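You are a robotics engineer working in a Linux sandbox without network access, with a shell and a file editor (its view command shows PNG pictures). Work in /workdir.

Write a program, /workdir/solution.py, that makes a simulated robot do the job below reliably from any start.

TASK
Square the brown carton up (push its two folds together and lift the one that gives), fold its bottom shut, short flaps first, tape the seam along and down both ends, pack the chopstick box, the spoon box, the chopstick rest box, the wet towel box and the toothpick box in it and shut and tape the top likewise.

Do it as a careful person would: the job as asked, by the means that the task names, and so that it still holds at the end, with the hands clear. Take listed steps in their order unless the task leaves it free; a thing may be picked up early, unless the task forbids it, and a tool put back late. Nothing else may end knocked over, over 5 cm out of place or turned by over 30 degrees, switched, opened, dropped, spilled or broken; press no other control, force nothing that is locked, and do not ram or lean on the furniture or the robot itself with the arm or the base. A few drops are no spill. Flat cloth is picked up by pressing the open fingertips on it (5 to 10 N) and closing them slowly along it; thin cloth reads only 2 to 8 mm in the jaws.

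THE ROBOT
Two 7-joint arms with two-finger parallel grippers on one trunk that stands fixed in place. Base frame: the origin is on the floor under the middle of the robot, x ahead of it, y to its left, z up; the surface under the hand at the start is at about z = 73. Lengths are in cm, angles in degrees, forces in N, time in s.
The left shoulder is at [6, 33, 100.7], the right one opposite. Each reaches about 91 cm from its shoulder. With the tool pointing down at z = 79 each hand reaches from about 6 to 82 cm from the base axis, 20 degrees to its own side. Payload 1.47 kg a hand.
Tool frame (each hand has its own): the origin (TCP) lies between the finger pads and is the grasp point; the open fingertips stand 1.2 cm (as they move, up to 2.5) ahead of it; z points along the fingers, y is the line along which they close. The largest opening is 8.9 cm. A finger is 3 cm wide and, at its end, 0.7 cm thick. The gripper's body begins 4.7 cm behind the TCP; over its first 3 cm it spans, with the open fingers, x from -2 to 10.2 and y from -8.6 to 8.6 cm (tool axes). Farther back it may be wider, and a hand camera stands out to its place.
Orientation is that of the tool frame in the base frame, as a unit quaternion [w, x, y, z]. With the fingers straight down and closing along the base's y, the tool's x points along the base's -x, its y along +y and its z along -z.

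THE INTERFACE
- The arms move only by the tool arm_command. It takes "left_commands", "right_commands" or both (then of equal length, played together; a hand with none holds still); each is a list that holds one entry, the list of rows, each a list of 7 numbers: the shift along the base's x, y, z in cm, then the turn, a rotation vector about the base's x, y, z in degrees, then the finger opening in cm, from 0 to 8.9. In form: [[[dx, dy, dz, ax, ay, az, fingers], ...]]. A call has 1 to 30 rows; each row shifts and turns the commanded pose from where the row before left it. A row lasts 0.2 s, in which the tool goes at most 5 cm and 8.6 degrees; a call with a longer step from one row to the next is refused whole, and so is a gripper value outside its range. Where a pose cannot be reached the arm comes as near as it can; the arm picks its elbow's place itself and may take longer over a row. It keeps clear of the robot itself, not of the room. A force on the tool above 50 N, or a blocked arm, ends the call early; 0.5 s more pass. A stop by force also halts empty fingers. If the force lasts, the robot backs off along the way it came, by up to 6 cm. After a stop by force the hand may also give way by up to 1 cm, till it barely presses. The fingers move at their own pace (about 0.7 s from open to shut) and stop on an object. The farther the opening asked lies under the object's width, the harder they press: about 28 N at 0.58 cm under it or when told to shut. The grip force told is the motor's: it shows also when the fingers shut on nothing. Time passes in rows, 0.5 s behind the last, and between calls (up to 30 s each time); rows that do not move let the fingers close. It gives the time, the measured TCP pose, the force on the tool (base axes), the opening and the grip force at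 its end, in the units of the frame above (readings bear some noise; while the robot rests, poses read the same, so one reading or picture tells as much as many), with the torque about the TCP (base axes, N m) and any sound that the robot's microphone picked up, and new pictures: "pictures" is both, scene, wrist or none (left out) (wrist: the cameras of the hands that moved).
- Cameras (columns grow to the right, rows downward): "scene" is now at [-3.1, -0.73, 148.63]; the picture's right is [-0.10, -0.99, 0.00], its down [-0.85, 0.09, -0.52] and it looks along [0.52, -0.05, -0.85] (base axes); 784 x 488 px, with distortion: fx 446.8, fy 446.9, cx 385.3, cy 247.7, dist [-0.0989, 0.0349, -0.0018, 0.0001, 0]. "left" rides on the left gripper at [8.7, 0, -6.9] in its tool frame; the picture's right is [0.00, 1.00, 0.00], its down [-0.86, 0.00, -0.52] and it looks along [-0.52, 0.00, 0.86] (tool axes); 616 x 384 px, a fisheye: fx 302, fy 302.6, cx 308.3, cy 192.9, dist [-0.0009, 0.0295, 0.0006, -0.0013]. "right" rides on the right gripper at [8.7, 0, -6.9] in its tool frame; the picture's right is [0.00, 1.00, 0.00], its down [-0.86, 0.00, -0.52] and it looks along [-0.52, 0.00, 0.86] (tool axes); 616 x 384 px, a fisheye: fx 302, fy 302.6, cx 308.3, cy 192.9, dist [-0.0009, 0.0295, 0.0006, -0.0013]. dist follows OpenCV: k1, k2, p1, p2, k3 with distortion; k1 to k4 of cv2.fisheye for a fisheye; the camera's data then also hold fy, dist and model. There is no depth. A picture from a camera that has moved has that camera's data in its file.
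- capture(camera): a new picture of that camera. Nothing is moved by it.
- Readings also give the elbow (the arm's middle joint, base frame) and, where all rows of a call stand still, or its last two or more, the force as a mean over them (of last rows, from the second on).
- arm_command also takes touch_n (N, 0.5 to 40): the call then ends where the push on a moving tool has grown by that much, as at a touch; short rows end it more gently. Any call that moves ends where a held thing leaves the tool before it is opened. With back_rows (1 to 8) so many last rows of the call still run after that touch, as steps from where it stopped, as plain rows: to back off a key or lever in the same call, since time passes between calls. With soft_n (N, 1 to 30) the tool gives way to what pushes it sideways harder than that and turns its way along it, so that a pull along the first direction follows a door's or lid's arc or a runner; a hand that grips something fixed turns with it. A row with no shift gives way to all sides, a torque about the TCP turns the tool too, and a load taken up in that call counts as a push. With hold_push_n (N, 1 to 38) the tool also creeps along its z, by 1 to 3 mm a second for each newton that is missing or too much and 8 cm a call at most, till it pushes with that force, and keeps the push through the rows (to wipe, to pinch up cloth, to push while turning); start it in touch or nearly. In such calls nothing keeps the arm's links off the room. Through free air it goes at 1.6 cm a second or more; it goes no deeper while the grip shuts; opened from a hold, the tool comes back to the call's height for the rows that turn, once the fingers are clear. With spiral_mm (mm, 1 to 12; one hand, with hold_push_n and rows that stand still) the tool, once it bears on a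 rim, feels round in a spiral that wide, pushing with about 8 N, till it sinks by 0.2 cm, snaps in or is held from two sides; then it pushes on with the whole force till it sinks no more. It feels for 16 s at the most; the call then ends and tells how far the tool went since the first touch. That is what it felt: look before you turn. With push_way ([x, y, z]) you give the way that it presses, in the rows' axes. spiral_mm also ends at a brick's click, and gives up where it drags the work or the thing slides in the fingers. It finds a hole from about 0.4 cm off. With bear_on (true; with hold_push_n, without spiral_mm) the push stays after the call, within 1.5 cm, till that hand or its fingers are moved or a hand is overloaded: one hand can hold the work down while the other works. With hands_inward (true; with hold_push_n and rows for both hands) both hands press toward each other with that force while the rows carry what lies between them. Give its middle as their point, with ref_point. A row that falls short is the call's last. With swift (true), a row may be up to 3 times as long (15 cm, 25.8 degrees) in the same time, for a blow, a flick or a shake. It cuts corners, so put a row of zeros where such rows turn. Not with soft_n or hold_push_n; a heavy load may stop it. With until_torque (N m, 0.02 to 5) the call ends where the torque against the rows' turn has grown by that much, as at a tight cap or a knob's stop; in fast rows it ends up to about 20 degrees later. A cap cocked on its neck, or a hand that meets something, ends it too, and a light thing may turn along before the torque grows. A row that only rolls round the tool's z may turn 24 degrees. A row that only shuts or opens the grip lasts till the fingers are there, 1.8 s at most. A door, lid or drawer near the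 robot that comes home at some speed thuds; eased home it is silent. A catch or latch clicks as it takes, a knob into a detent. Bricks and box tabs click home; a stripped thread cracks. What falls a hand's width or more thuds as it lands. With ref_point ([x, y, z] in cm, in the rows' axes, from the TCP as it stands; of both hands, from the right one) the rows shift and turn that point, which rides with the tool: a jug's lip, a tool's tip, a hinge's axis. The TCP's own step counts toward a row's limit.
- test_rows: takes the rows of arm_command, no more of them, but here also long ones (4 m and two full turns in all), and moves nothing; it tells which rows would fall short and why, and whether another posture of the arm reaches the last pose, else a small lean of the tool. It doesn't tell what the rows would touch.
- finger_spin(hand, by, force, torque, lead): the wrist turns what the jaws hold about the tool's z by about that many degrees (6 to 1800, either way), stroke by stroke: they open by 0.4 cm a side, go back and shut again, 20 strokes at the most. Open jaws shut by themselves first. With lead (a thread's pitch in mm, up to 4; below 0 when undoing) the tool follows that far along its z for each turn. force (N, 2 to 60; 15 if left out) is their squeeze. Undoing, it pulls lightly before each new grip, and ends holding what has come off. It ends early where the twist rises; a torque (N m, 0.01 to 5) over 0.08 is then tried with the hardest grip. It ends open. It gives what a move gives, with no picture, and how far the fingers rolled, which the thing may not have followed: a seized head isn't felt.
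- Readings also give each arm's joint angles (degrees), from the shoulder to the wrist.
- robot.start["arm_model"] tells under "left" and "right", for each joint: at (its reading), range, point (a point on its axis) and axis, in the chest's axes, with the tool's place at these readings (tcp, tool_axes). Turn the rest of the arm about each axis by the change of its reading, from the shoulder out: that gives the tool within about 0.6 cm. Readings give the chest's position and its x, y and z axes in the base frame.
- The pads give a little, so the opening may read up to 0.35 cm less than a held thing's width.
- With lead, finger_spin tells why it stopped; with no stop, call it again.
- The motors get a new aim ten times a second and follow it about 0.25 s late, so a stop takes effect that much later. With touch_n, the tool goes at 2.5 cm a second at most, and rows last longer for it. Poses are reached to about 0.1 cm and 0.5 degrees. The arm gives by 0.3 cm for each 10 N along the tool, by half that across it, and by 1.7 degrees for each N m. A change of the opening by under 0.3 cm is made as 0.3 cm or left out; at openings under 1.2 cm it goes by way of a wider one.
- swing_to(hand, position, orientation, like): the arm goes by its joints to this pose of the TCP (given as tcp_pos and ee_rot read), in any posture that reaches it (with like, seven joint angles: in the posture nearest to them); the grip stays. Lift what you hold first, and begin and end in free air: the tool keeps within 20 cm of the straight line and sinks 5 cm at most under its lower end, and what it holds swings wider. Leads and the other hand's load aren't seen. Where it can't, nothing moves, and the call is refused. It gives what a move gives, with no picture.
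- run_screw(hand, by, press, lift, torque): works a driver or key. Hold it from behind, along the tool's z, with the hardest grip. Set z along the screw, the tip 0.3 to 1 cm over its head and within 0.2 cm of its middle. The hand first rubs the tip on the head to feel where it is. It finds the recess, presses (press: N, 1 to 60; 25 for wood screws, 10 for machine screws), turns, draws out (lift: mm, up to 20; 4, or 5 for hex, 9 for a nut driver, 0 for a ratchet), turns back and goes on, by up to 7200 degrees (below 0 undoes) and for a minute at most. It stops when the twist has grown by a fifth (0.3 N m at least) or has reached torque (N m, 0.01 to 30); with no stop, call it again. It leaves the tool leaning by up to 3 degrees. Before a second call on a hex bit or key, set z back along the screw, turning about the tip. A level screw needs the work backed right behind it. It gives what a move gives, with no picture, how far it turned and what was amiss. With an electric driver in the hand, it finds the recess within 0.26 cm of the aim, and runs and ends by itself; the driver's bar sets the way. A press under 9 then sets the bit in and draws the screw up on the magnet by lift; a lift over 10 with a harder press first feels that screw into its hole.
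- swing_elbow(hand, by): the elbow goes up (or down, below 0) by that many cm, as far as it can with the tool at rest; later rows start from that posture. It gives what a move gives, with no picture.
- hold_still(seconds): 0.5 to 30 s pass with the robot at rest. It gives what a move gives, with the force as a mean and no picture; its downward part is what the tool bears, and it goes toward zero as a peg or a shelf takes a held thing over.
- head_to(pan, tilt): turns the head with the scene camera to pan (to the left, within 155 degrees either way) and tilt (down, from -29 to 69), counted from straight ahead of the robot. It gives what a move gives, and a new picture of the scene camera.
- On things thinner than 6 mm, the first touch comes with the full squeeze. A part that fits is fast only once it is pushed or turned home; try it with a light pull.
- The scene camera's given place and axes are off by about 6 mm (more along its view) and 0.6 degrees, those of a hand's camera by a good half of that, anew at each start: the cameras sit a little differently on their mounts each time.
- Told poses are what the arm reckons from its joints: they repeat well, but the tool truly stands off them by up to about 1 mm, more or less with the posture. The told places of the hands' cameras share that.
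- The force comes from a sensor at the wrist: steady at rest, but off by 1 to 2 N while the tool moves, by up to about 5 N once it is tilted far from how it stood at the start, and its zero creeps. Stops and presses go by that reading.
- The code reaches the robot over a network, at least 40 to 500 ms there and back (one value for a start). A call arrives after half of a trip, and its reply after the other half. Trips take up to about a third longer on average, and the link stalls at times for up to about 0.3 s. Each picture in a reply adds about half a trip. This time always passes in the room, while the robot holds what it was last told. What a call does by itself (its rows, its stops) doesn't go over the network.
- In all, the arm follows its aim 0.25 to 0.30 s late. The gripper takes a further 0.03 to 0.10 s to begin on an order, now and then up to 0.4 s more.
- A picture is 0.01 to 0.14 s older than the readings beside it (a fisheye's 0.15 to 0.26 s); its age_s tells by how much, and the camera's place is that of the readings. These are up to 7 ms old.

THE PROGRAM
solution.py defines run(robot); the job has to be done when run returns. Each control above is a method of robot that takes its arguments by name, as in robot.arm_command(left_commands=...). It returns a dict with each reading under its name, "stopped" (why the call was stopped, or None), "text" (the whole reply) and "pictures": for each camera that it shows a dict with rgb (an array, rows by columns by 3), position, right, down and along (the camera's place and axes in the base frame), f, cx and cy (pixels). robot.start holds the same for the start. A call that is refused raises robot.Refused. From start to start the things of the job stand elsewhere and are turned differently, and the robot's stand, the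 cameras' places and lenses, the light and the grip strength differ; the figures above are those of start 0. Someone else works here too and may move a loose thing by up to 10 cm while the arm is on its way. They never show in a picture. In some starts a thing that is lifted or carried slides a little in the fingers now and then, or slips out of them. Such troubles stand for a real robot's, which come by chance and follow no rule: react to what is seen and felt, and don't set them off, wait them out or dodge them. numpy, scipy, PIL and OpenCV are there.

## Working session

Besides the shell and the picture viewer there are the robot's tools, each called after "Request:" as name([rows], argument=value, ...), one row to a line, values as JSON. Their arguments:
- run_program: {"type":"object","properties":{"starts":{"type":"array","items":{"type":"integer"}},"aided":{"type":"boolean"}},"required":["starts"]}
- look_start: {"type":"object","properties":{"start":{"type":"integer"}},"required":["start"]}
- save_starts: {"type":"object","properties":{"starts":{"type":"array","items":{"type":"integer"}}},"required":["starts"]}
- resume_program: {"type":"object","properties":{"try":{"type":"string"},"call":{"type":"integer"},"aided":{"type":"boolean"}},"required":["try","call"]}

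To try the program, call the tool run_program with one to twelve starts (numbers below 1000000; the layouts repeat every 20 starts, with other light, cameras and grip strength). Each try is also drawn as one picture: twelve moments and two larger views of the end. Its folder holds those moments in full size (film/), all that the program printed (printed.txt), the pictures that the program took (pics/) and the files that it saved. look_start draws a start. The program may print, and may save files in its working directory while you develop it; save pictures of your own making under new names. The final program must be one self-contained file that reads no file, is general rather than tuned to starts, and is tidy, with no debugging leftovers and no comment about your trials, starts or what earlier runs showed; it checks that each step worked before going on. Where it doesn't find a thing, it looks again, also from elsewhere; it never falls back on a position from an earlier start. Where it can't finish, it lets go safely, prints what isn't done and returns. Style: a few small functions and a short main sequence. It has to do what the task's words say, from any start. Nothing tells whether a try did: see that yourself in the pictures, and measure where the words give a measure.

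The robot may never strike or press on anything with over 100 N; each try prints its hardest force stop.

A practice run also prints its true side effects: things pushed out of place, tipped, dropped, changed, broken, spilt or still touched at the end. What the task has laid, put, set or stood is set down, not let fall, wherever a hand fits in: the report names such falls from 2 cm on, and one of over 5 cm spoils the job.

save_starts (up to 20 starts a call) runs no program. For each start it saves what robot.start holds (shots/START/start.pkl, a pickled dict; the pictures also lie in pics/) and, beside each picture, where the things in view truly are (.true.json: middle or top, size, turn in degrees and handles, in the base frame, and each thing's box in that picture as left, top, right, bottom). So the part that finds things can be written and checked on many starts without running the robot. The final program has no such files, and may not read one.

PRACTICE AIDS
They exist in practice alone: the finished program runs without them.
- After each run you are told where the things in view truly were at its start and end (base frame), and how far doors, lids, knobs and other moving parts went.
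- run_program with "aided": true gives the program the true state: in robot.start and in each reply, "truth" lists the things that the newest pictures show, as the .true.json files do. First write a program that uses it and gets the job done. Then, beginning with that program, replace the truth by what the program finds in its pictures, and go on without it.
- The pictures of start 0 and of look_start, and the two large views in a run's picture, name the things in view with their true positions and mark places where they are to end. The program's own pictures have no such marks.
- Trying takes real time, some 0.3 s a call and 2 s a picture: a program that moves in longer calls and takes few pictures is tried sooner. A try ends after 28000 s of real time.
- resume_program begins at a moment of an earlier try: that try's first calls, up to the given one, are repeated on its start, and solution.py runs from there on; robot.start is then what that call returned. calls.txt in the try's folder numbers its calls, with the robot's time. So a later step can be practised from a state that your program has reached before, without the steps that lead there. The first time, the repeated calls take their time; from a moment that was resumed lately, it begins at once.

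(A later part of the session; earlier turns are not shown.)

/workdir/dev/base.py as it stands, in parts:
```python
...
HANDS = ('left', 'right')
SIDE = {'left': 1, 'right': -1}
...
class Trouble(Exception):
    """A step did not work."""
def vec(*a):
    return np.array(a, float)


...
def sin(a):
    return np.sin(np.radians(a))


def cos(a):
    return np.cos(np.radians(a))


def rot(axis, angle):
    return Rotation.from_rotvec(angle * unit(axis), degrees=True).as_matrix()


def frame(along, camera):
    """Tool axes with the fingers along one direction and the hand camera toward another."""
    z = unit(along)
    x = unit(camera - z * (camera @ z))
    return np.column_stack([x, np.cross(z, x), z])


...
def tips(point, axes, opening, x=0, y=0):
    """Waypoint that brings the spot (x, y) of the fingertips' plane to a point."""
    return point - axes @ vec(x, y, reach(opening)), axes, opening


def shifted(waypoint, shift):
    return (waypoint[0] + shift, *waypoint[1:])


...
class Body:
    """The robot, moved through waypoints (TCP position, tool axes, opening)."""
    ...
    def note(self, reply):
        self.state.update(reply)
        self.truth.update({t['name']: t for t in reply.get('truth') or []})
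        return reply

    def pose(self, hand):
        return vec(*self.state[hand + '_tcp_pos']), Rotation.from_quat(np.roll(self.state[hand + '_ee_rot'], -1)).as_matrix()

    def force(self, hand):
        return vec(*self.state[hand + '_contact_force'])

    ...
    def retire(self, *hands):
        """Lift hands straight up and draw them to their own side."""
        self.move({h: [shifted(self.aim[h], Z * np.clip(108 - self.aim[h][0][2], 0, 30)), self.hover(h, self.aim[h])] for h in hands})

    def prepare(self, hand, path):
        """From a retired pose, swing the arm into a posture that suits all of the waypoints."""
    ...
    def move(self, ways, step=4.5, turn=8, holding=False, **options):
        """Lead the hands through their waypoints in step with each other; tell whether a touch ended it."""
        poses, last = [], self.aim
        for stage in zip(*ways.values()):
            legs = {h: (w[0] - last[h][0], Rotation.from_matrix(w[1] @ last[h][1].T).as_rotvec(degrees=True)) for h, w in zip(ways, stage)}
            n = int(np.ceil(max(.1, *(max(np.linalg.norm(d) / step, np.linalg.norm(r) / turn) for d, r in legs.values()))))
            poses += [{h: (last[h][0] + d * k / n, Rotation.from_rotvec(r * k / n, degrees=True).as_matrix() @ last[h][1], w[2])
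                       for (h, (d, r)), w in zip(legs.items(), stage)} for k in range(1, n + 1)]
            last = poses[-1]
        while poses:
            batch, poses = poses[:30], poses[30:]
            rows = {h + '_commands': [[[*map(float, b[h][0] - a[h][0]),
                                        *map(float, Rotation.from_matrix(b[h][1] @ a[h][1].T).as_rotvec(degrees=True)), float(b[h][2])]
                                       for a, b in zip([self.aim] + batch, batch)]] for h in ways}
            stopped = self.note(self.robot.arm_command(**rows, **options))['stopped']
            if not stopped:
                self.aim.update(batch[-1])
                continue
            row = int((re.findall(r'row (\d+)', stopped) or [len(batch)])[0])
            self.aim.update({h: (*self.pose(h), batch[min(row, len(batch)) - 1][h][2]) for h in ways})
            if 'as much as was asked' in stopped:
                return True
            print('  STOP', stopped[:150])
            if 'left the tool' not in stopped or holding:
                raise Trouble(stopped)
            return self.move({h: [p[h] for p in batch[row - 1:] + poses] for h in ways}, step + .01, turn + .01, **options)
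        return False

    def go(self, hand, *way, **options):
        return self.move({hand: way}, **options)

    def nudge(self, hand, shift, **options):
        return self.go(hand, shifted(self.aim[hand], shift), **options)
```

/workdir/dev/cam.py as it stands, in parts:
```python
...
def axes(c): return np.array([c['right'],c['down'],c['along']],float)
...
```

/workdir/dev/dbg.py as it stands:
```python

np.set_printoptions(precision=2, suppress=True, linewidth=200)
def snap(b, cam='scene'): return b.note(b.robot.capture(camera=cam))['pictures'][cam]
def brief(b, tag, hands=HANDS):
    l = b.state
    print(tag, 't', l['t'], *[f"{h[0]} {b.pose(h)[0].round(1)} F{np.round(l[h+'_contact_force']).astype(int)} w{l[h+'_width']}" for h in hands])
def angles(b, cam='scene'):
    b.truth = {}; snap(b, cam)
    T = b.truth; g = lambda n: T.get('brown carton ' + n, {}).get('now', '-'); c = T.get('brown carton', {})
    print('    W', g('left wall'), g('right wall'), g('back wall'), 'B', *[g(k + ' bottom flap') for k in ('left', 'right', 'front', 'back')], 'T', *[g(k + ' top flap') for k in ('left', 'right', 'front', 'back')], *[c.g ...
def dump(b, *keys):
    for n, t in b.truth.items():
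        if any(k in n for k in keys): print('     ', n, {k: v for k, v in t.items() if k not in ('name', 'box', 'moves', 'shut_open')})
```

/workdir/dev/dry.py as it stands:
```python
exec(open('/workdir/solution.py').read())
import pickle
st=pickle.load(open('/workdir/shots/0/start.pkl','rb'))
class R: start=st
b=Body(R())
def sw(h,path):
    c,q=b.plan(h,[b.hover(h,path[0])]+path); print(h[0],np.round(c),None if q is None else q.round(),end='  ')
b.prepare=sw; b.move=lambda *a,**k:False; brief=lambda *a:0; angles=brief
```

View /workdir/v/a.png

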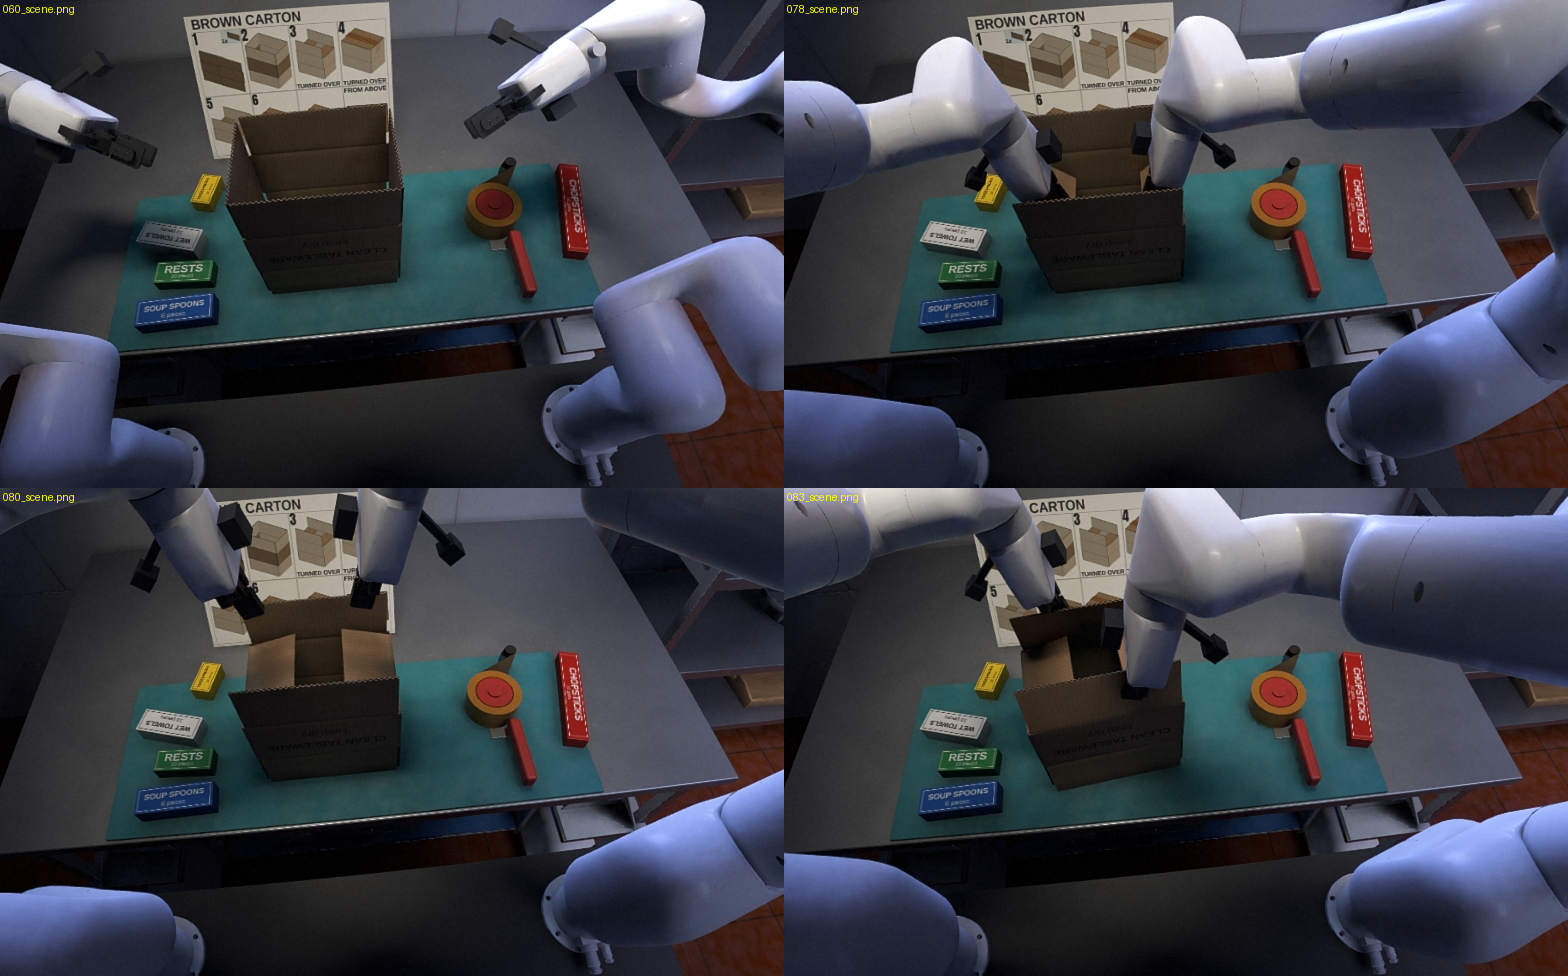

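```bash
cd /workdir; cat >> dev/base.py <<'EOF'

    def press(self, hand, way, force, most=2):
        """Creep along a direction until the hand pushes that hard."""
        for _ in range(8):
            missing = force + self.force(hand) @ way
            if abs(missing) < .15 * force + .5 or most <= 0:
                break
            step = min(missing / 35, most)
            most -= step
            self.nudge(hand, way * step, step=.3)
        return -self.force(hand) @ way
EOF
cat > dev/fold.py <<'EOF'


def fold(body, top, yaw):
    """Fold the flaps that stand up from the rim round `top`; the left hand stays on the long ones."""
    across, along = rot(Z, yaw)[:, :2].T
    leaning = {h: frame(-Z * cos(15) - SIDE[h] * along * sin(15), SIDE[h] * along) for h in HANDS}

    def on_flap(hinge, out, angle, radius, axes, opening, y, off, up):
        normal = out * cos(angle) + Z * sin(angle)
        off += .2 + np.abs(normal @ axes[:, :2]) @ [1.5, .35 if opening else .7]
        return tips(top + hinge + radius * (Z * cos(angle) - out * sin(angle)) + normal * off + Z * up, axes, opening, y=y)

    def short(hand, angle, off=0, up=0):
        return on_flap(SIDE[hand] * along * 12.2 - Z * .4, SIDE[hand] * along, angle, 5, leaning[hand], 0, 0, off, up)

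    def both_short(up):
        return tips(top + across * 3.4 + Z * up, frame(-Z, across), 8.9)

    def near(angle, off=0, up=0):
        return on_flap(-across * 8.7 - along * 5, -across, angle, np.interp(angle, [0, 60], [7.4, 5.2]), rot(along, -35) @ leaning['right'], 0, 0, off, up)

    def far(angle, off=0, up=0):
        side = np.sign(leaning['left'][:, 1] @ across)
        return on_flap(across * 8.7 + along * 6, across, angle, np.interp(angle, [0, 60], [7, 5.85]), leaning['left'], 5, side * 2.85, off, up)

    if 0:
        body.prepare('left', [short('left', 0, 4, 12), short('left', 0), short('left', 135), both_short(12), both_short(0), far(0, 1, 5), far(90)])
        body.prepare('right', [short('right', 0, 4, 12), short('right', 0), short('right', 135), near(0, 2, 5), near(90)])
        body.move({h: [short(h, 0, 4, 12), short(h, 0, 2.5, 6), short(h, 0, 2)] for h in HANDS})
    for k in range(2):
        body.move({h: [short(h, 75, 2), *[short(h, a) for a in (90, 105, 120, 130, 140)]] for h in HANDS}, step=1.5); brief(body, 140)
        body.note(body.robot.hold_still(seconds=1 + 9 * k)); brief(body, 'held'); angles(body)
        body.move({h: [short(h, 90, 2), short(h, 90, 2, 4)] for h in HANDS}, step=2); angles(body)
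    body.move({h: [short(h, 90, 2, 12)] for h in HANDS})
    body.move({'left': [shifted(body.aim['left'], Z * 3), both_short(13)], 'right': [shifted(body.aim['right'], -along * 9 - across * 8), near(0, 5, 6)]})
    body.move({'left': [both_short(4)], 'right': [near(0, 1.5)]}); angles(body)
    body.go('left', both_short(-1), step=1); brief(body, 'both'); angles(body)
    for seg in ([0, 10, 20], [30, 45], [60, 75, 88]):
        body.go('right', *[near(a) for a in seg], step=1); brief(body, seg[-1]); angles(body)
    body.press('right', -Z, 16); brief(body, 'pin')
    body.go('left', both_short(13), far(0, 1.5, 6), far(0, 1.5)); brief(body, 'over'); angles(body)
    for seg in ([0, 10, 20], [30, 45], [60, 75, 88]):
        body.go('left', *[far(a) for a in seg], step=1); brief(body, seg[-1]); angles(body)
    body.press('left', -Z, 22); brief(body, 'pin'); angles(body)
    body.nudge('right', Z * 3, step=1); body.press('left', -Z, 28); brief(body, 'alone')
    body.retire('right'); angles(body)
EOF
cat > dev/m.py <<'EOF'
def run(robot):
    b = Body(robot); b.aim = {h: (*b.aim[h][:2], 0) for h in HANDS}
    fold(b, vec(44.1, 5.1, 92.5), 0)
EOF
cat dev/base.py dev/dbg.py dev/flip.py dev/fold.py dev/m.py > solution.py; python3 -c "
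exec(open('/workdir/dev/dry.py').read())
print(frame(-Z, Y), rot(Y,-35)@-Z)
"
```

```text
[[ 0.  1. -0.]
 [ 1.  0. -0.]
 [ 0.  0. -1.]] [ 0.57  0.   -0.82]
```

Request:
resume_program(try="012_start0", call=60, aided=true)

```text
start 0: the program ran to its end; ended at 196 s after 41 calls; force stops 0; side effects: ware carton left bottom is still touched; picture: runs/013_start0/film.png
truly, at the start (base frame, cm): brown carton middle [43.6, 10.6, 74.0], turned -90.0 degrees; chopstick box middle [47.3, -44.5, 75.3], turned 166.0 degrees; brown carton inside top [39.1, 10.6, 82.6], turned -90.0 degrees; spoon box middle [32.3, 33.6, 75.6], turned -88.0 degrees; chopstick rest box middle [40.3, 33.1, 75.3], turned -93.0 degrees; wet towel box middle [48.4, 36.8, 75.6], turned 74.0 degrees; toothpick box middle [59.9, 30.8, 75.4], turned -14.0 degrees; brown carton back bottom flap middle [34.2, -6.4, 75.0], turned to 0.0 degrees (shut 90.0, open 0.0); brown carton back wall middle [43.5, -6.4, 75.0], turned to 178.0 degrees (shut 90.0, open 0.0); teal prep board middle [44.1, 1.1, 73.4], turned -90.0 degrees; brown carton back top flap middle [52.9, -6.4, 75.0], turned to 0.0 degrees (shut 90.0, open 0.0); brown carton left wall middle [43.6, 14.1, 74.7], turned to 2.0 degrees (shut 90.0, open 0.0); brown carton left bottom flap middle [34.6, 14.1, 74.7], turned to 0.0 degrees (shut 90.0, open 0.0); brown carton front bottom flap middle [34.2, 10.6, 74.0], turned to 0.0 degrees (shut 90.0, open 0.0); brown carton left top flap middle [52.6, 14.1, 74.7], turned to 0.0 degrees (shut 90.0, open 0.0); red tape gun middle [43.9, -28.4, 76.7], turned 0.0 degrees
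truly, at the end (base frame, cm): brown carton middle [39.7, 3.7, 87.4], turned -61.0 degrees; chopstick box middle [47.3, -44.5, 75.3], turned 166.0 degrees; spoon box middle [32.3, 33.6, 75.6], turned -88.0 degrees; chopstick rest box middle [40.3, 33.1, 75.3], turned -93.0 degrees; wet towel box middle [48.4, 36.8, 75.6], turned 74.0 degrees; toothpick box middle [59.9, 30.8, 75.4], turned -14.0 degrees; brown carton left bottom flap middle [43.2, 15.1, 89.8], turned to 123.0 degrees (shut 90.0, open 0.0); brown carton left wall middle [41.5, 18.4, 87.4], turned to 88.0 degrees (shut 90.0, open 0.0); brown carton front bottom flap middle [40.4, 4.1, 96.8], turned to 10.5 degrees (shut 90.0, open 0.0); brown carton back wall middle [55.2, 11.6, 87.4], turned to 92.0 degrees (shut 90.0, open 0.0); brown carton back bottom flap middle [55.1, 11.6, 96.8], turned to 0.5 degrees (shut 90.0, open 0.0); brown carton right bottom flap middle [51.4, 0.8, 92.8], turned to 81.4 degrees (shut 90.0, open 0.0); brown carton left top flap middle [41.5, 18.3, 78.4], turned to 0.1 degrees (shut 90.0, open 0.0); brown carton front top flap middle [39.8, 3.8, 78.1], turned to 1.1 degrees (shut 90.0, open 0.0); brown carton back top flap middle [54.8, 11.4, 78.1], turned to 5.4 degrees (shut 90.0, open 0.0); brown carton right wall middle [53.3, -3.0, 87.4], turned to 88.0 degrees (shut 90.0, open 0.0)
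truly, parts that move: brown carton back bottom flap turns from 90 (shut) to 0 (open) degrees: 0 at the start, 0 to 12.6 on the way, 0.5 at the end; brown carton back wall turns from 90 (shut) to 0 (open) degrees: 178 at the start, 90.1 to 178 on the way, 92 at the end; brown carton back top flap turns from 90 (shut) to 0 (open) degrees: 0 at the start, 0 to 17.6 on the way, 5.4 at the end; brown carton left wall turns from 90 (shut) to 0 (open) degrees: 2 at the start, 2 to 89.9 on the way, 88 at the end; brown carton left bottom flap turns from 90 (shut) to 0 (open) degrees: 0 at the start, 0 to 138.5 on the way, 123 at the end; brown carton front bottom flap turns from 90 (shut) to 0 (open) degrees: 0 at the start, 0 to 26.1 on the way, 10.5 at the end; brown carton left top flap turns from 90 (shut) to 0 (open) degrees: 0 at the start, 0 to 0.1 on the way, 0.1 at the end; brown carton right bottom flap turns from 90 (shut) to 0 (open) degrees: -0 at the start, -0 to 134.7 on the way, 81.4 at the end
31.3 l [44.2 13.4 91.8] F[ 0 -2  4] w0.0 r [44.1 -3.1 91.9] F[0 1 4] w0.0
held t 133.0 l [44.2 13.4 91.8] F[ 1 -2  3] w0.0 r [44.1 -3.2 91.9] F[1 1 4] w0.0
    W 89.3 89.3 90.7 B 138.0 134.5 0.2 0.0 T 0.0 -0.0 - - [35.4, 5.1, 87.4] -90.0 90
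    W 89.2 89.2 90.8 B 80.8 79.2 0.2 0.0 T 0.0 -0.0 - - [35.3, 5.1, 87.4] -90.0 90
140 t 138.3 l [44.2 13.4 91.9] F[ 0 -2  4] w0.0 r [44.1 -3.2 91.9] F[0 1 4] w0.0
held t 149.1 l [44.2 13.4 91.8] F[ 0 -2  3] w0.0 r [44.1 -3.2 91.9] F[0 2 4] w0.0
    W 89.1 89.1 90.9 B 138.5 134.7 0.2 0.0 T 0.0 -0.0 - - [35.3, 5.1, 87.4] -90.0 90
    W 89.1 89.1 90.9 B 84.2 81.8 0.2 0.0 T 0.0 -0.0 - - [35.3, 5.1, 87.4] -90.0 90
    W 89.1 89.1 90.9 B 84.2 81.8 0.2 0.0 T 0.0 - - 0.1 [35.3, 5.1, 87.4] -90.0 90
both t 160.4 l [47.5  5.1 92.8] F[ 0 -1  2] w8.89 r [ 31.5  -0.5 101.9] F[ 0 -1  0] w0.0
    W 89.1 89.1 90.9 B 96.1 96.1 0.2 0.0 T - - 1.4 0.2 [35.3, 5.1, 87.4] -90.0 90
20 t 162.8 l [47.5  5.1 92.7] F[1 0 1] w8.89 r [ 35.4  -0.5 101.2] F[-2 -1  1] w0.0
    W 87.7 87.7 92.3 B 96.5 96.6 6.7 0.0 T - - 0.7 5.2 [36.4, 5.0, 87.4] -88.0 90
45 t 164.8 l [47.6  5.1 92.7] F[3 0 0] w8.89 r [37.4 -0.4 99.4] F[-5 -1  5] w0.0
    W 87.7 87.7 92.3 B 96.5 96.2 11.5 4.1 T - - -0.2 10.6 [37.9, 4.4, 87.4] -85.0 90
88 t 167.2 l [47.6  5.2 92.6] F[ 5  0 -1] w8.89 r [38.9 -0.2 96.7] F[-9 -2 16] w0.0
    W 87.7 87.7 92.3 B 96.4 96.2 26.1 12.6 T - - -7.0 17.6 [39.2, 4.5, 87.4] -85.0 91
pin t 167.2 l [47.6  5.2 92.6] F[ 5  0 -1] w8.89 r [38.9 -0.2 96.7] F[-9 -2 16] w0.0
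over t 172.1 l [ 52.1  11.8 101.8] F[ 0 -1  0] w4.95 r [39.2 -0.5 95.6] F[ 0 -1  0] w0.0
    W 87.7 87.7 92.3 B 87.9 86.0 10.2 0.5 T - -0.0 -1.1 - [40.4, 3.8, 87.4] -81.0 90
20 t 174.6 l [ 48.3  11.7 101.2] F[0 0 0] w4.95 r [39.2 -0.5 95.6] F[ 0 -1  0] w0.0
    W 87.7 87.7 92.3 B 87.9 86.0 10.2 0.5 T - -0.0 -1.1 - [40.4, 3.8, 87.4] -81.0 90
45 t 176.6 l [46.2 11.7 99.6] F[0 0 0] w4.95 r [39.2 -0.5 95.6] F[ 1 -1  0] w0.0
    W 87.7 87.7 92.3 B 87.9 86.0 10.2 0.5 T 0.1 - -1.1 - [40.4, 3.8, 87.4] -81.0 90
88 t 179.9 l [44.3 11.7 95.7] F[0 0 0] w4.95 r [39.2 -0.5 95.6] F[ 0 -1  0] w0.0
    W 88.1 88.1 91.9 B 86.4 81.4 10.5 0.5 T 0.1 - 1.1 - [39.7, 3.7, 87.4] -61.0 90
pin t 186.3 l [44.2 11.8 93.6] F[0 0 2] w4.99 r [39.2 -0.5 95.6] F[ 0 -1  0] w0.0
    W 88.1 88.1 91.9 B 104.2 81.4 10.5 0.5 T 0.1 - 1.1 - [39.7, 3.7, 87.4] -61.0 90
alone t 192.2 l [44.2 11.7 91.6] F[1 0 2] w4.95 r [39.2 -0.5 98.6] F[ 1 -1  0] w0.0
    W 88.0 - 92.0 B 123.0 81.4 10.5 0.5 T 0.1 - 1.1 5.4 [39.7, 3.7, 87.4] -61.0 90
```

```bash
cd /workdir; cat > dev/fold.py <<'EOF'


def fold(body, top, yaw):
    """Fold the flaps that stand up from the rim round `top`; the left hand stays on the long ones."""
    across, along = rot(Z, yaw)[:, :2].T

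    def leaning(hand, angle, camera):
        return frame(-Z * cos(angle) - SIDE[hand] * along * sin(angle), camera)

    def short(hand, angle, off=0, up=0):
        out = SIDE[hand] * along
        axes, normal = leaning(hand, 15, out), out * cos(angle) + Z * sin(angle)
        off += .2 + 1.5 * abs(normal @ axes[:, 0])
        return tips(top + out * (12.2 - 5 * sin(angle)) + Z * (5 * cos(angle) - .4 + up) + normal * off, axes, 0)

    def both_short(up):
        return tips(top + across * 3.6 + Z * up, frame(-Z, across), 8.9)

    def edge(out, place, angle, up=0):
        spot = top + along * place + out * (8.9 - 8.5 * sin(angle)) + Z * (8.5 * cos(angle) + .2 * sin(angle) + .35 + up)
        return tips(spot, leaning('right', 30, -across), 0)

    def both_long(up):
        return tips(top + along * 6 + Z * (up + .6), leaning('left', 25, along), 8)

    def crease(out, place):
        body.go('right', edge(out, place, 0, 4), edge(out, place, 0, .8))
        if not body.go('right', edge(out, place, 0, -1.2), step=.3, touch_n=3):
            raise Trouble('no flap under the finger')
        level = body.pose('right')[0][2] - edge(out, place, 0)[0][2]; print('level', level)
        body.press('right', -Z, 16); brief(body, 'edge')
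        level = body.aim['right'][0][2] - edge(out, place, 0)[0][2]; print('level', level)
        for seg in ([4, 8], [12, 16], [22, 28], [35, 42, 50, 58]):
            body.go('right', *[edge(out, place, a, level) for a in seg], step=.6); brief(body, seg[-1]); angles(body)

    if 0:
        body.prepare('left', [short('left', 0, 4, 12), short('left', 0), short('left', 135), both_short(12), both_short(0), both_long(0)])
        body.prepare('right', [short('right', 0, 4, 12), short('right', 0), short('right', 135)])
        body.move({h: [short(h, 0, 4, 12), short(h, 0, 2.5, 6), short(h, 0, 2)] for h in HANDS})
        body.move({h: [*[short(h, a) for a in (90, 105, 120, 130, 140)]] for h in HANDS}, step=1.5); brief(body, 140)
        body.move({h: [short(h, 90, 2), short(h, 90, 2, 12)] for h in HANDS})
    body.move({'left': [shifted(body.aim['left'], Z * 3), both_short(13)], 'right': [shifted(body.aim['right'], -along * 9), edge(-across, -9, 0, 6)]})
    body.go('left', both_short(4)); body.go('left', both_short(-1), step=1); brief(body, 'both'); angles(body)
    crease(-across, -9)
    body.go('left', both_short(13), shifted(both_short(15), along * 15)); angles(body)
    body.go('right', *[edge(-across, -9, a) for a in (68, 78, 90)], step=1); brief(body, 90); angles(body)
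    body.go('right', *[edge(-across, -9, a, .5) for a in (70, 55, 40)], edge(-across, -9, 30, 5), step=2); angles(body)
    crease(across, 0)
    body.go('right', *[edge(across, 0, a) for a in (68, 78, 88)], step=1); brief(body, 90); angles(body)
    body.go('right', *[edge(across, 0, a, .5) for a in (70, 55, 40)], edge(across, 0, 30, 5), step=2); angles(body)
    body.retire('right')
    body.go('left', both_long(14), both_long(7)); angles(body)
    body.go('left', both_long(.5), step=1); brief(body, 'straddle'); angles(body)
    body.press('left', -Z, 28); brief(body, 'pin'); angles(body)
EOF
cat dev/base.py dev/dbg.py dev/flip.py dev/fold.py dev/m.py > solution.py; python3 -m py_compile solution.py
```

```text
(no output)
```

Request:
resume_program(try="012_start0", call=60, aided=true)

```text
start 0: the program crashed; ended at 165 s after 26 calls; force stops 0; side effects: none; picture: runs/014_start0/film.png
truly, at the start (base frame, cm): brown carton middle [43.6, 10.6, 74.0], turned -90.0 degrees; chopstick box middle [47.3, -44.5, 75.3], turned 166.0 degrees; brown carton inside top [39.1, 10.6, 82.6], turned -90.0 degrees; spoon box middle [32.3, 33.6, 75.6], turned -88.0 degrees; chopstick rest box middle [40.3, 33.1, 75.3], turned -93.0 degrees; wet towel box middle [48.4, 36.8, 75.6], turned 74.0 degrees; toothpick box middle [59.9, 30.8, 75.4], turned -14.0 degrees; brown carton back bottom flap middle [34.2, -6.4, 75.0], turned to 0.0 degrees (shut 90.0, open 0.0); brown carton back wall middle [43.5, -6.4, 75.0], turned to 178.0 degrees (shut 90.0, open 0.0); teal prep board middle [44.1, 1.1, 73.4], turned -90.0 degrees; brown carton back top flap middle [52.9, -6.4, 75.0], turned to 0.0 degrees (shut 90.0, open 0.0); brown carton left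 wall middle [43.6, 14.1, 74.7], turned to 2.0 degrees (shut 90.0, open 0.0); brown carton left bottom flap middle [34.6, 14.1, 74.7], turned to 0.0 degrees (shut 90.0, open 0.0); brown carton front bottom flap middle [34.2, 10.6, 74.0], turned to 0.0 degrees (shut 90.0, open 0.0); brown carton left top flap middle [52.6, 14.1, 74.7], turned to 0.0 degrees (shut 90.0, open 0.0); red tape gun middle [43.9, -28.4, 76.7], turned 0.0 degrees
truly, at the end (base frame, cm): brown carton middle [35.3, 5.1, 87.4], turned -90.0 degrees; chopstick box middle [47.3, -44.5, 75.3], turned 166.0 degrees; brown carton inside top [44.0, 5.1, 91.9], turned -90.0 degrees; spoon box middle [32.3, 33.6, 75.6], turned -88.0 degrees; chopstick rest box middle [40.3, 33.1, 75.3], turned -93.0 degrees; wet towel box middle [48.4, 36.8, 75.6], turned 74.0 degrees; toothpick box middle [59.9, 30.8, 75.4], turned -14.0 degrees; brown carton back bottom flap middle [52.7, 4.9, 96.8], turned to 0.0 degrees (shut 90.0, open 0.0); brown carton right bottom flap middle [44.0, -2.9, 92.4], turned to 86.3 degrees (shut 90.0, open 0.0); brown carton front bottom flap middle [38.3, 5.1, 95.6], turned to 43.8 degrees (shut 90.0, open 0.0); brown carton left bottom flap middle [44.0, 12.9, 92.3], turned to 87.3 degrees (shut 90.0, open 0.0); brown carton back wall middle [52.7, 4.9, 87.4], turned to 90.5 degrees (shut 90.0, open 0.0); brown carton right wall middle [44.0, -7.2, 87.4], turned to 89.5 degrees (shut 90.0, open 0.0); brown carton left wall middle [44.0, 17.2, 87.4], turned to 89.5 degrees (shut 90.0, open 0.0); brown carton back top flap middle [52.6, 4.9, 78.1], turned to 0.7 degrees (shut 90.0, open 0.0); brown carton right top flap middle [43.9, -7.2, 78.5], turned to -0.0 degrees (shut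 90.0, open 0.0)
truly, parts that move: brown carton back bottom flap turns from 90 (shut) to 0 (open) degrees: 0 at the start, 0 to 0 on the way, 0 at the end; brown carton back wall turns from 90 (shut) to 0 (open) degrees: 178 at the start, 90.5 to 178 on the way, 90.5 at the end; brown carton back top flap turns from 90 (shut) to 0 (open) degrees: 0 at the start, -1.3 to 0.7 on the way, 0.7 at the end; brown carton left wall turns from 90 (shut) to 0 (open) degrees: 2 at the start, 2 to 89.5 on the way, 89.5 at the end; brown carton left bottom flap turns from 90 (shut) to 0 (open) degrees: 0 at the start, 0 to 96.5 on the way, 87.3 at the end; brown carton front bottom flap turns from 90 (shut) to 0 (open) degrees: 0 at the start, 0 to 87.4 on the way, 43.8 at the end; brown carton left top flap turns from 90 (shut) to 0 (open) degrees: 0 at the start, 0 to 0 on the way, 0 at the end; brown carton right bottom flap turns from 90 (shut) to 0 (open) degrees: 74.9 at the start, 74.9 to 96.3 on the way, 86.3 at the end
both t 135.1 l [47.8  5.1 92.7] F[0 0 2] w8.89 r [ 35.2  -5.1 109.6] F[0 0 0] w0.0
    W 89.3 89.3 90.7 B 96.5 96.3 0.2 0.0 T 0.0 - - 0.1 [35.4, 5.1, 87.4] -90.0 90
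level -0.0591066266639757
edge t 143.8 l [47.7  5.1 92.8] F[0 0 1] w8.89 r [ 35.4  -5.2 103.2] F[ 0  0 15] w0.0
level -0.9676780552353961
8 t 145.0 l [47.7  5.1 92.8] F[1 0 2] w8.89 r [ 36.4  -5.2 103.2] F[-1 -1 13] w0.0
    W 89.3 89.3 90.7 B 96.0 95.9 8.0 0.0 T 0.0 - - 0.3 [35.4, 5.1, 87.4] -90.0 90
16 t 146.7 l [47.7  5.1 92.8] F[1 0 2] w8.89 r [ 37.6  -5.1 103. ] F[-1  0 14] w0.0
    W 89.2 89.2 90.8 B 96.0 95.9 15.8 0.0 T 0.0 - - 0.5 [35.4, 5.1, 87.4] -90.0 90
28 t 148.7 l [47.7  5.1 92.8] F[0 0 2] w8.89 r [ 39.2  -5.1 102.4] F[ 2  0 13] w0.0
    W 89.2 89.2 90.8 B 96.0 95.8 27.9 0.0 T 0.0 - - 0.4 [35.4, 5.1, 87.4] -90.0 90
58 t 151.6 l [47.7  5.1 92.8] F[-1  0  2] w8.89 r [42.5 -5.1 99. ] F[3 0 6] w0.0
    W 89.5 89.5 90.5 B 96.0 95.8 61.2 0.0 T 0.0 - - -1.3 [35.2, 5.1, 87.4] -90.0 90
    W 89.5 89.5 90.5 B 88.3 87.9 62.0 0.0 T - -0.0 3.1 - [35.0, 5.1, 87.4] -90.0 90
90 t 156.7 l [ 47.7  20.  108.7] F[0 0 0] w8.89 r [43.7 -5.2 95.4] F[1 0 4] w0.0
    W 89.5 89.5 90.5 B 89.6 89.6 87.4 0.0 T - -0.0 1.7 - [35.2, 5.1, 87.4] -90.0 90
    W 89.5 89.5 90.5 B 87.3 86.3 43.8 0.0 T 0.0 -0.0 - - [35.3, 5.1, 87.4] -90.0 90
Traceback (most recent call last):
  File "solution.py", line 294, in run
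    fold(b, vec(44.1, 5.1, 92.5), 0)
    ~~~~^^^^^^^^^^^^^^^^^^^^^^^^^^^^
  File "solution.py", line 285, in fold
    crease(across, 0)
    ~~~~~~^^^^^^^^^^^
  File "solution.py", line 266, in crease
    raise Trouble('no flap under the finger')
<run_path>.Trouble: no flap under the finger
```

```bash
cd /workdir; tail -8 runs/014_start0/calls.txt; ls runs/014_start0/film
```

```text
79 154.4 s arm_command
80 154.7 s capture
81 156.7 s arm_command
82 156.9 s capture
83 159.7 s arm_command
84 159.9 s capture
85 162.6 s arm_command
86 164.8 s arm_command
00_127s.png
01_127s.png
02_135s.png
03_135s.png
04_143s.png
05_145s.png
06_149s.png
07_152s.png
08_155s.png
09_157s.png
10_160s.png
11_165s.png
```

View /workdir/runs/014_start0/film.png

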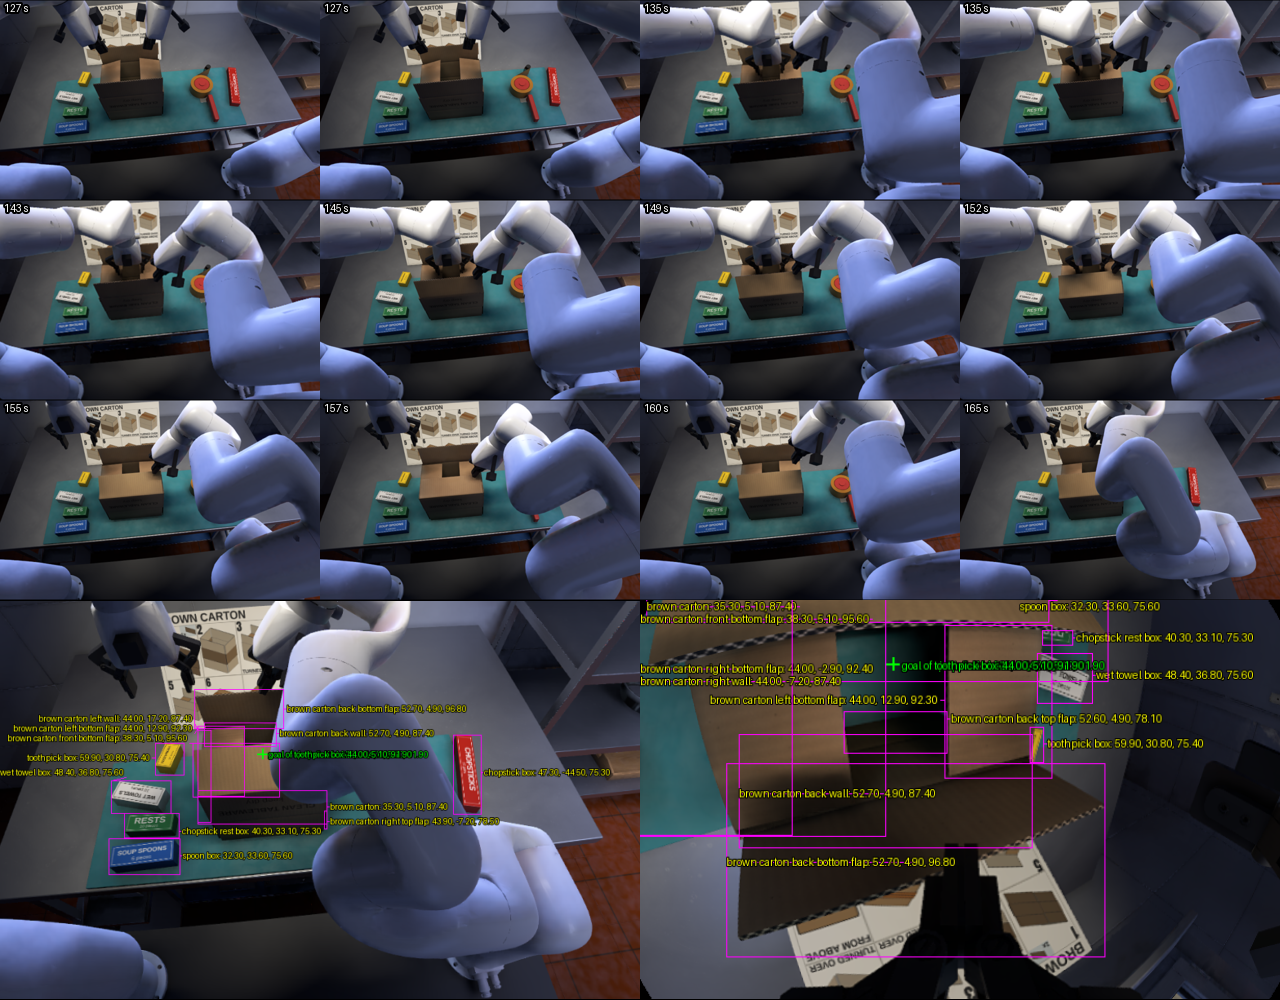

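```bash
cd /workdir; cat > dev/m.py <<'EOF'
def run(robot):
    b = Body(robot); b.aim = {h: (*b.aim[h][:2], 0) for h in HANDS}
    print(robot.start['text'][:1500])
    for k in range(4):
        b.nudge('right', -Z * .3, step=.3); brief(b, k)
    print(b.state['text'][:1500])
EOF
cat dev/base.py dev/dbg.py dev/flip.py dev/fold.py dev/m.py > solution.py; python3 -m py_compile solution.py
```

```text
(no output)
```

Request:
resume_program(try="014_start0", call=86)

```text
start 0: the program ran to its end; ended at 169 s after 4 calls; force stops 0; side effects: none; picture: runs/015_start0/film.png
truly, at the start (base frame, cm): brown carton middle [43.6, 10.6, 74.0], turned -90.0 degrees; chopstick box middle [47.3, -44.5, 75.3], turned 166.0 degrees; brown carton inside top [39.1, 10.6, 82.6], turned -90.0 degrees; spoon box middle [32.3, 33.6, 75.6], turned -88.0 degrees; chopstick rest box middle [40.3, 33.1, 75.3], turned -93.0 degrees; wet towel box middle [48.4, 36.8, 75.6], turned 74.0 degrees; toothpick box middle [59.9, 30.8, 75.4], turned -14.0 degrees; brown carton back bottom flap middle [34.2, -6.4, 75.0], turned to 0.0 degrees (shut 90.0, open 0.0); brown carton back wall middle [43.5, -6.4, 75.0], turned to 178.0 degrees (shut 90.0, open 0.0); teal prep board middle [44.1, 1.1, 73.4], turned -90.0 degrees; brown carton back top flap middle [52.9, -6.4, 75.0], turned to 0.0 degrees (shut 90.0, open 0.0); brown carton left wall middle [43.6, 14.1, 74.7], turned to 2.0 degrees (shut 90.0, open 0.0); brown carton left bottom flap middle [34.6, 14.1, 74.7], turned to 0.0 degrees (shut 90.0, open 0.0); brown carton front bottom flap middle [34.2, 10.6, 74.0], turned to 0.0 degrees (shut 90.0, open 0.0); brown carton left top flap middle [52.6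, 14.1, 74.7], turned to 0.0 degrees (shut 90.0, open 0.0); red tape gun middle [43.9, -28.4, 76.7], turned 0.0 degrees
truly, at the end (base frame, cm): brown carton middle [35.3, 5.1, 87.4], turned -90.0 degrees; chopstick box middle [47.3, -44.5, 75.3], turned 166.0 degrees; brown carton inside top [44.0, 5.1, 91.9], turned -90.0 degrees; spoon box middle [32.3, 33.6, 75.6], turned -88.0 degrees; chopstick rest box middle [40.3, 33.1, 75.3], turned -93.0 degrees; wet towel box middle [48.4, 36.8, 75.6], turned 74.0 degrees; toothpick box middle [59.9, 30.8, 75.4], turned -14.0 degrees; brown carton back bottom flap middle [52.7, 4.9, 96.8], turned to 0.0 degrees (shut 90.0, open 0.0); brown carton right bottom flap middle [44.0, -2.9, 92.4], turned to 86.3 degrees (shut 90.0, open 0.0); brown carton front bottom flap middle [38.3, 5.1, 95.6], turned to 43.8 degrees (shut 90.0, open 0.0); brown carton back wall middle [52.7, 4.9, 87.4], turned to 90.5 degrees (shut 90.0, open 0.0); brown carton left bottom flap middle [44.0, 12.9, 92.3], turned to 87.3 degrees (shut 90.0, open 0.0); brown carton right wall middle [44.0, -7.2, 87.4], turned to 89.5 degrees (shut 90.0, open 0.0); brown carton left wall middle [44.0, 17.2, 87.4], turned to 89.5 degrees (shut 90.0, open 0.0); brown carton back top flap middle [52.6, 4.9, 78.1], turned to 0.7 degrees (shut 90.0, open 0.0); brown carton right top flap middle [43.9, -7.2, 78.5], turned to -0.0 degrees (shut 90.0, open 0.0)
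truly, parts that move: brown carton back bottom flap turns from 90 (shut) to 0 (open) degrees: 0 at the start, 0 to 0 on the way, 0 at the end; brown carton back wall turns from 90 (shut) to 0 (open) degrees: 178 at the start, 90.5 to 178 on the way, 90.5 at the end; brown carton back top flap turns from 90 (shut) to 0 (open) degrees: 0 at the start, -1.3 to 0.7 on the way, 0.7 at the end; brown carton left wall turns from 90 (shut) to 0 (open) degrees: 2 at the start, 2 to 89.5 on the way, 89.5 at the end; brown carton left bottom flap turns from 90 (shut) to 0 (open) degrees: 0 at the start, 0 to 96.5 on the way, 87.3 at the end; brown carton front bottom flap turns from 90 (shut) to 0 (open) degrees: 0 at the start, 0 to 87.4 on the way, 43.8 at the end; brown carton left top flap turns from 90 (shut) to 0 (open) degrees: 0 at the start, 0 to 0 on the way, 0 at the end; brown carton right bottom flap turns from 90 (shut) to 0 (open) degrees: 74.9 at the start, 74.9 to 96.3 on the way, 86.3 at the end
t: 164.8
left_tcp_pos: [47.71, 20.12, 108.73]
left_ee_rot: [-0.001, 1.0, 0.002, 0.002]
left_contact_force: [0.3, -0.2, -0.3]
left_torque: [0.04, 0.04, 0.0]
left_width: 8.89
left_finger_force: 0.1
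left_joint angles: [8.7, -8.3, 7.9, 106.2, 1.0, 81.9, 16.5]
left_elbow: [6.8, 32.19, 130.4]
right_tcp_pos: [50.55, 2.24, 105.43]
right_ee_rot: [0.001, -0.001, 0.966, 0.257]
right_contact_force: [0.5, 0.0, 0.4]
right_torque: [-0.04, 0.06, 0.03]
right_width: 0.0
right_finger_force: 22.9
right_joint angles: [-87.4, -62.4, 70.6, 98.7, 89.5, 108.1, 173.7]
right_elbow: [9.81, -7.6, 115.8]
right joints allow a turn about the tool's z of: [0.0, -350.0]
chest position: [0.0, -0.0, 100.7]
chest axes: [[1.0, 0.0, 0.0], [0.0, 1.0, 0.0], [0.0, 0.0, 1.0]]
head pan, tilt: [-5.8, 58.5]
stops so far: 1, the hardest at 50 N
0 t 165.8 l [ 47.7  20.1 108.7] F[0 0 0] w8.89 r [ 50.6   2.2 105.1] F[0 0 0] w0.0
1 t 166.8 l [ 47.7  20.1 108.7] F[0 0 0] w8.89 r [ 50.6   2.2 104.8] F[1 0 0] w0.0
2 t 167.8 l [ 47.7  20.1 108.7] F[0 0 0] w8.89 r [ 50.5   2.3 104.5] F[1 0 0] w0.0
3 t 168.9 l [ 47.7  20.1 108.7] F[0 0 0] w8.89 r [ 50.6   2.2 104.2] F[1 0 0] w0.0
t: 168.9
left_tcp_pos: [47.71, 20.11, 108.73]
left_ee_rot: [-0.001, 1.0, 0.002, 0.002]
left_contact_force: [0.4, -0.5, -0.3]
left_torque: [0.08, 0.05, 0.0]
left_width: 8.89
left_finger_force: 0.0
left_joint angles: [8.7, -8.3, 7.9, 106.2, 1.0, 81.9, 16.5]
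left_elbow: [6.8, 32.19, 130.4]
right_tcp_pos: [50.55, 2.24, 104.17]
right_ee_rot: [0.001, -0.001, 0.966, 0.257]
right_contact_force: [0.7, 0.0, 0.5]
right_torque: [-0.04, 0.09, 0.05]
right_width: 0.0
right_finger_force: 22.9
right_joint angles: [-86.8, -63.1, 71.5, 100.3, 89.8, 107.1, 172.8]
right_elbow: [9.61, -7.41, 115.39]
right joints allow a turn about the tool's z of: [0.0, -350.0]
chest position: [0.0, -0.0, 100.7]
chest axes: [[1.0, 0.0, 0.0], [0.0, 1.0, 0.0], [0.0, 0.0, 1.0]]
head pan, tilt: [-5.8, 58.5]
stops so far: 1, the hardest at 50 N
```

```bash
cd /workdir; python3 - <<'EOF'
s=open('dev/fold.py').read()
s=s.replace("leaning('right', 30, -across)","leaning('right', 35, across)").replace("-across, -9,","-across, -10.5,").replace("crease(-across, -9)","crease(-across, -10.5)").replace(".2 * sin(angle) + .35",".2 * sin(angle) + .4")
s=s.replace("""        for seg in ([4, 8], [12, 16], [22, 28], [35, 42, 50, 58]):""","""        for seg in ([5, 10, 16], [22, 28, 35, 42, 50, 58]):""")
open('dev/fold.py','w').write(s)
s=open('dev/base.py').read()
s=s.replace("""                self.aim.update(batch[-1])
                continue
""","""                self.aim.update(batch[-1])
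                for h in ways:
                    if np.linalg.norm(self.pose(h)[0] - self.aim[h][0]) > 1.2 + .12 * np.linalg.norm(self.force(h)):
                        print(self.pose(h)[0], self.aim[h][0], self.state[h + '_joint angles'])
                        raise Trouble(f'the {h} hand fell short of its aim')
                continue
""")
s=s.replace("step = min(missing / 35, most)","step = min(missing / 25, most)")
open('dev/base.py','w').write(s)
EOF
cat > dev/tape.py <<'EOF'


def gun_pose(roller, way, tilt):
    """Waypoint of the hand that holds the gun with its roller at a point, going one way, the handle tilted ahead."""
    down, behind = -Z * cos(tilt) - way * sin(tilt), Z * sin(tilt) - way * cos(tilt)
    return roller - down * 18.25 + behind * 3.35, frame(np.cross(behind, down), down), 0


def take_gun(body, grip, yaw):
    at = lambda up, opening: (grip + Z * up, frame(-Z, rot(Z, yaw)[:, 0]), opening)
    body.prepare('right', [at(14, 6), at(0, 6)])
    body.go('right', at(14, 6), at(4, 6), at(0, 6), step=3)
    body.go('right', at(0, 0), at(0, 0), at(0, 0)); brief(body, 'grip')
    body.go('right', at(3, 0), step=1, holding=True); brief(body, 'lift')
    body.retire('right'); brief(body, 'up')
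EOF
cat > dev/m.py <<'EOF'
def run(robot):
    b = Body(robot); b.aim = {h: (*b.aim[h][:2], 0) for h in HANDS}
    top = vec(44.0, 5.1, 92.5)
    fold(b, top, 0)
    take_gun(b, vec(39.8, -30.1, 76.7), 0)
    at = lambda l, z, tilt=0: gun_pose(top + Y * l + Z * z, Y, tilt)
    b.prepare('right', [at(-20, 2), at(-13.6, -5), at(-13.6, 1.4), at(0, 1.4, 20), at(13.6, 1.4, 48), at(13.6, -5, 48), at(13.6, -5, 20)])
    b.go('right', at(-20, 2), at(-16, -5)); brief(b, 'before'); angles(b); dump(b, 'gun', 'tape'); snap(b, 'left')
EOF
cat dev/base.py dev/dbg.py dev/flip.py dev/fold.py dev/tape.py dev/m.py > solution.py; python3 -m py_compile solution.py
```

```text
(no output)
```

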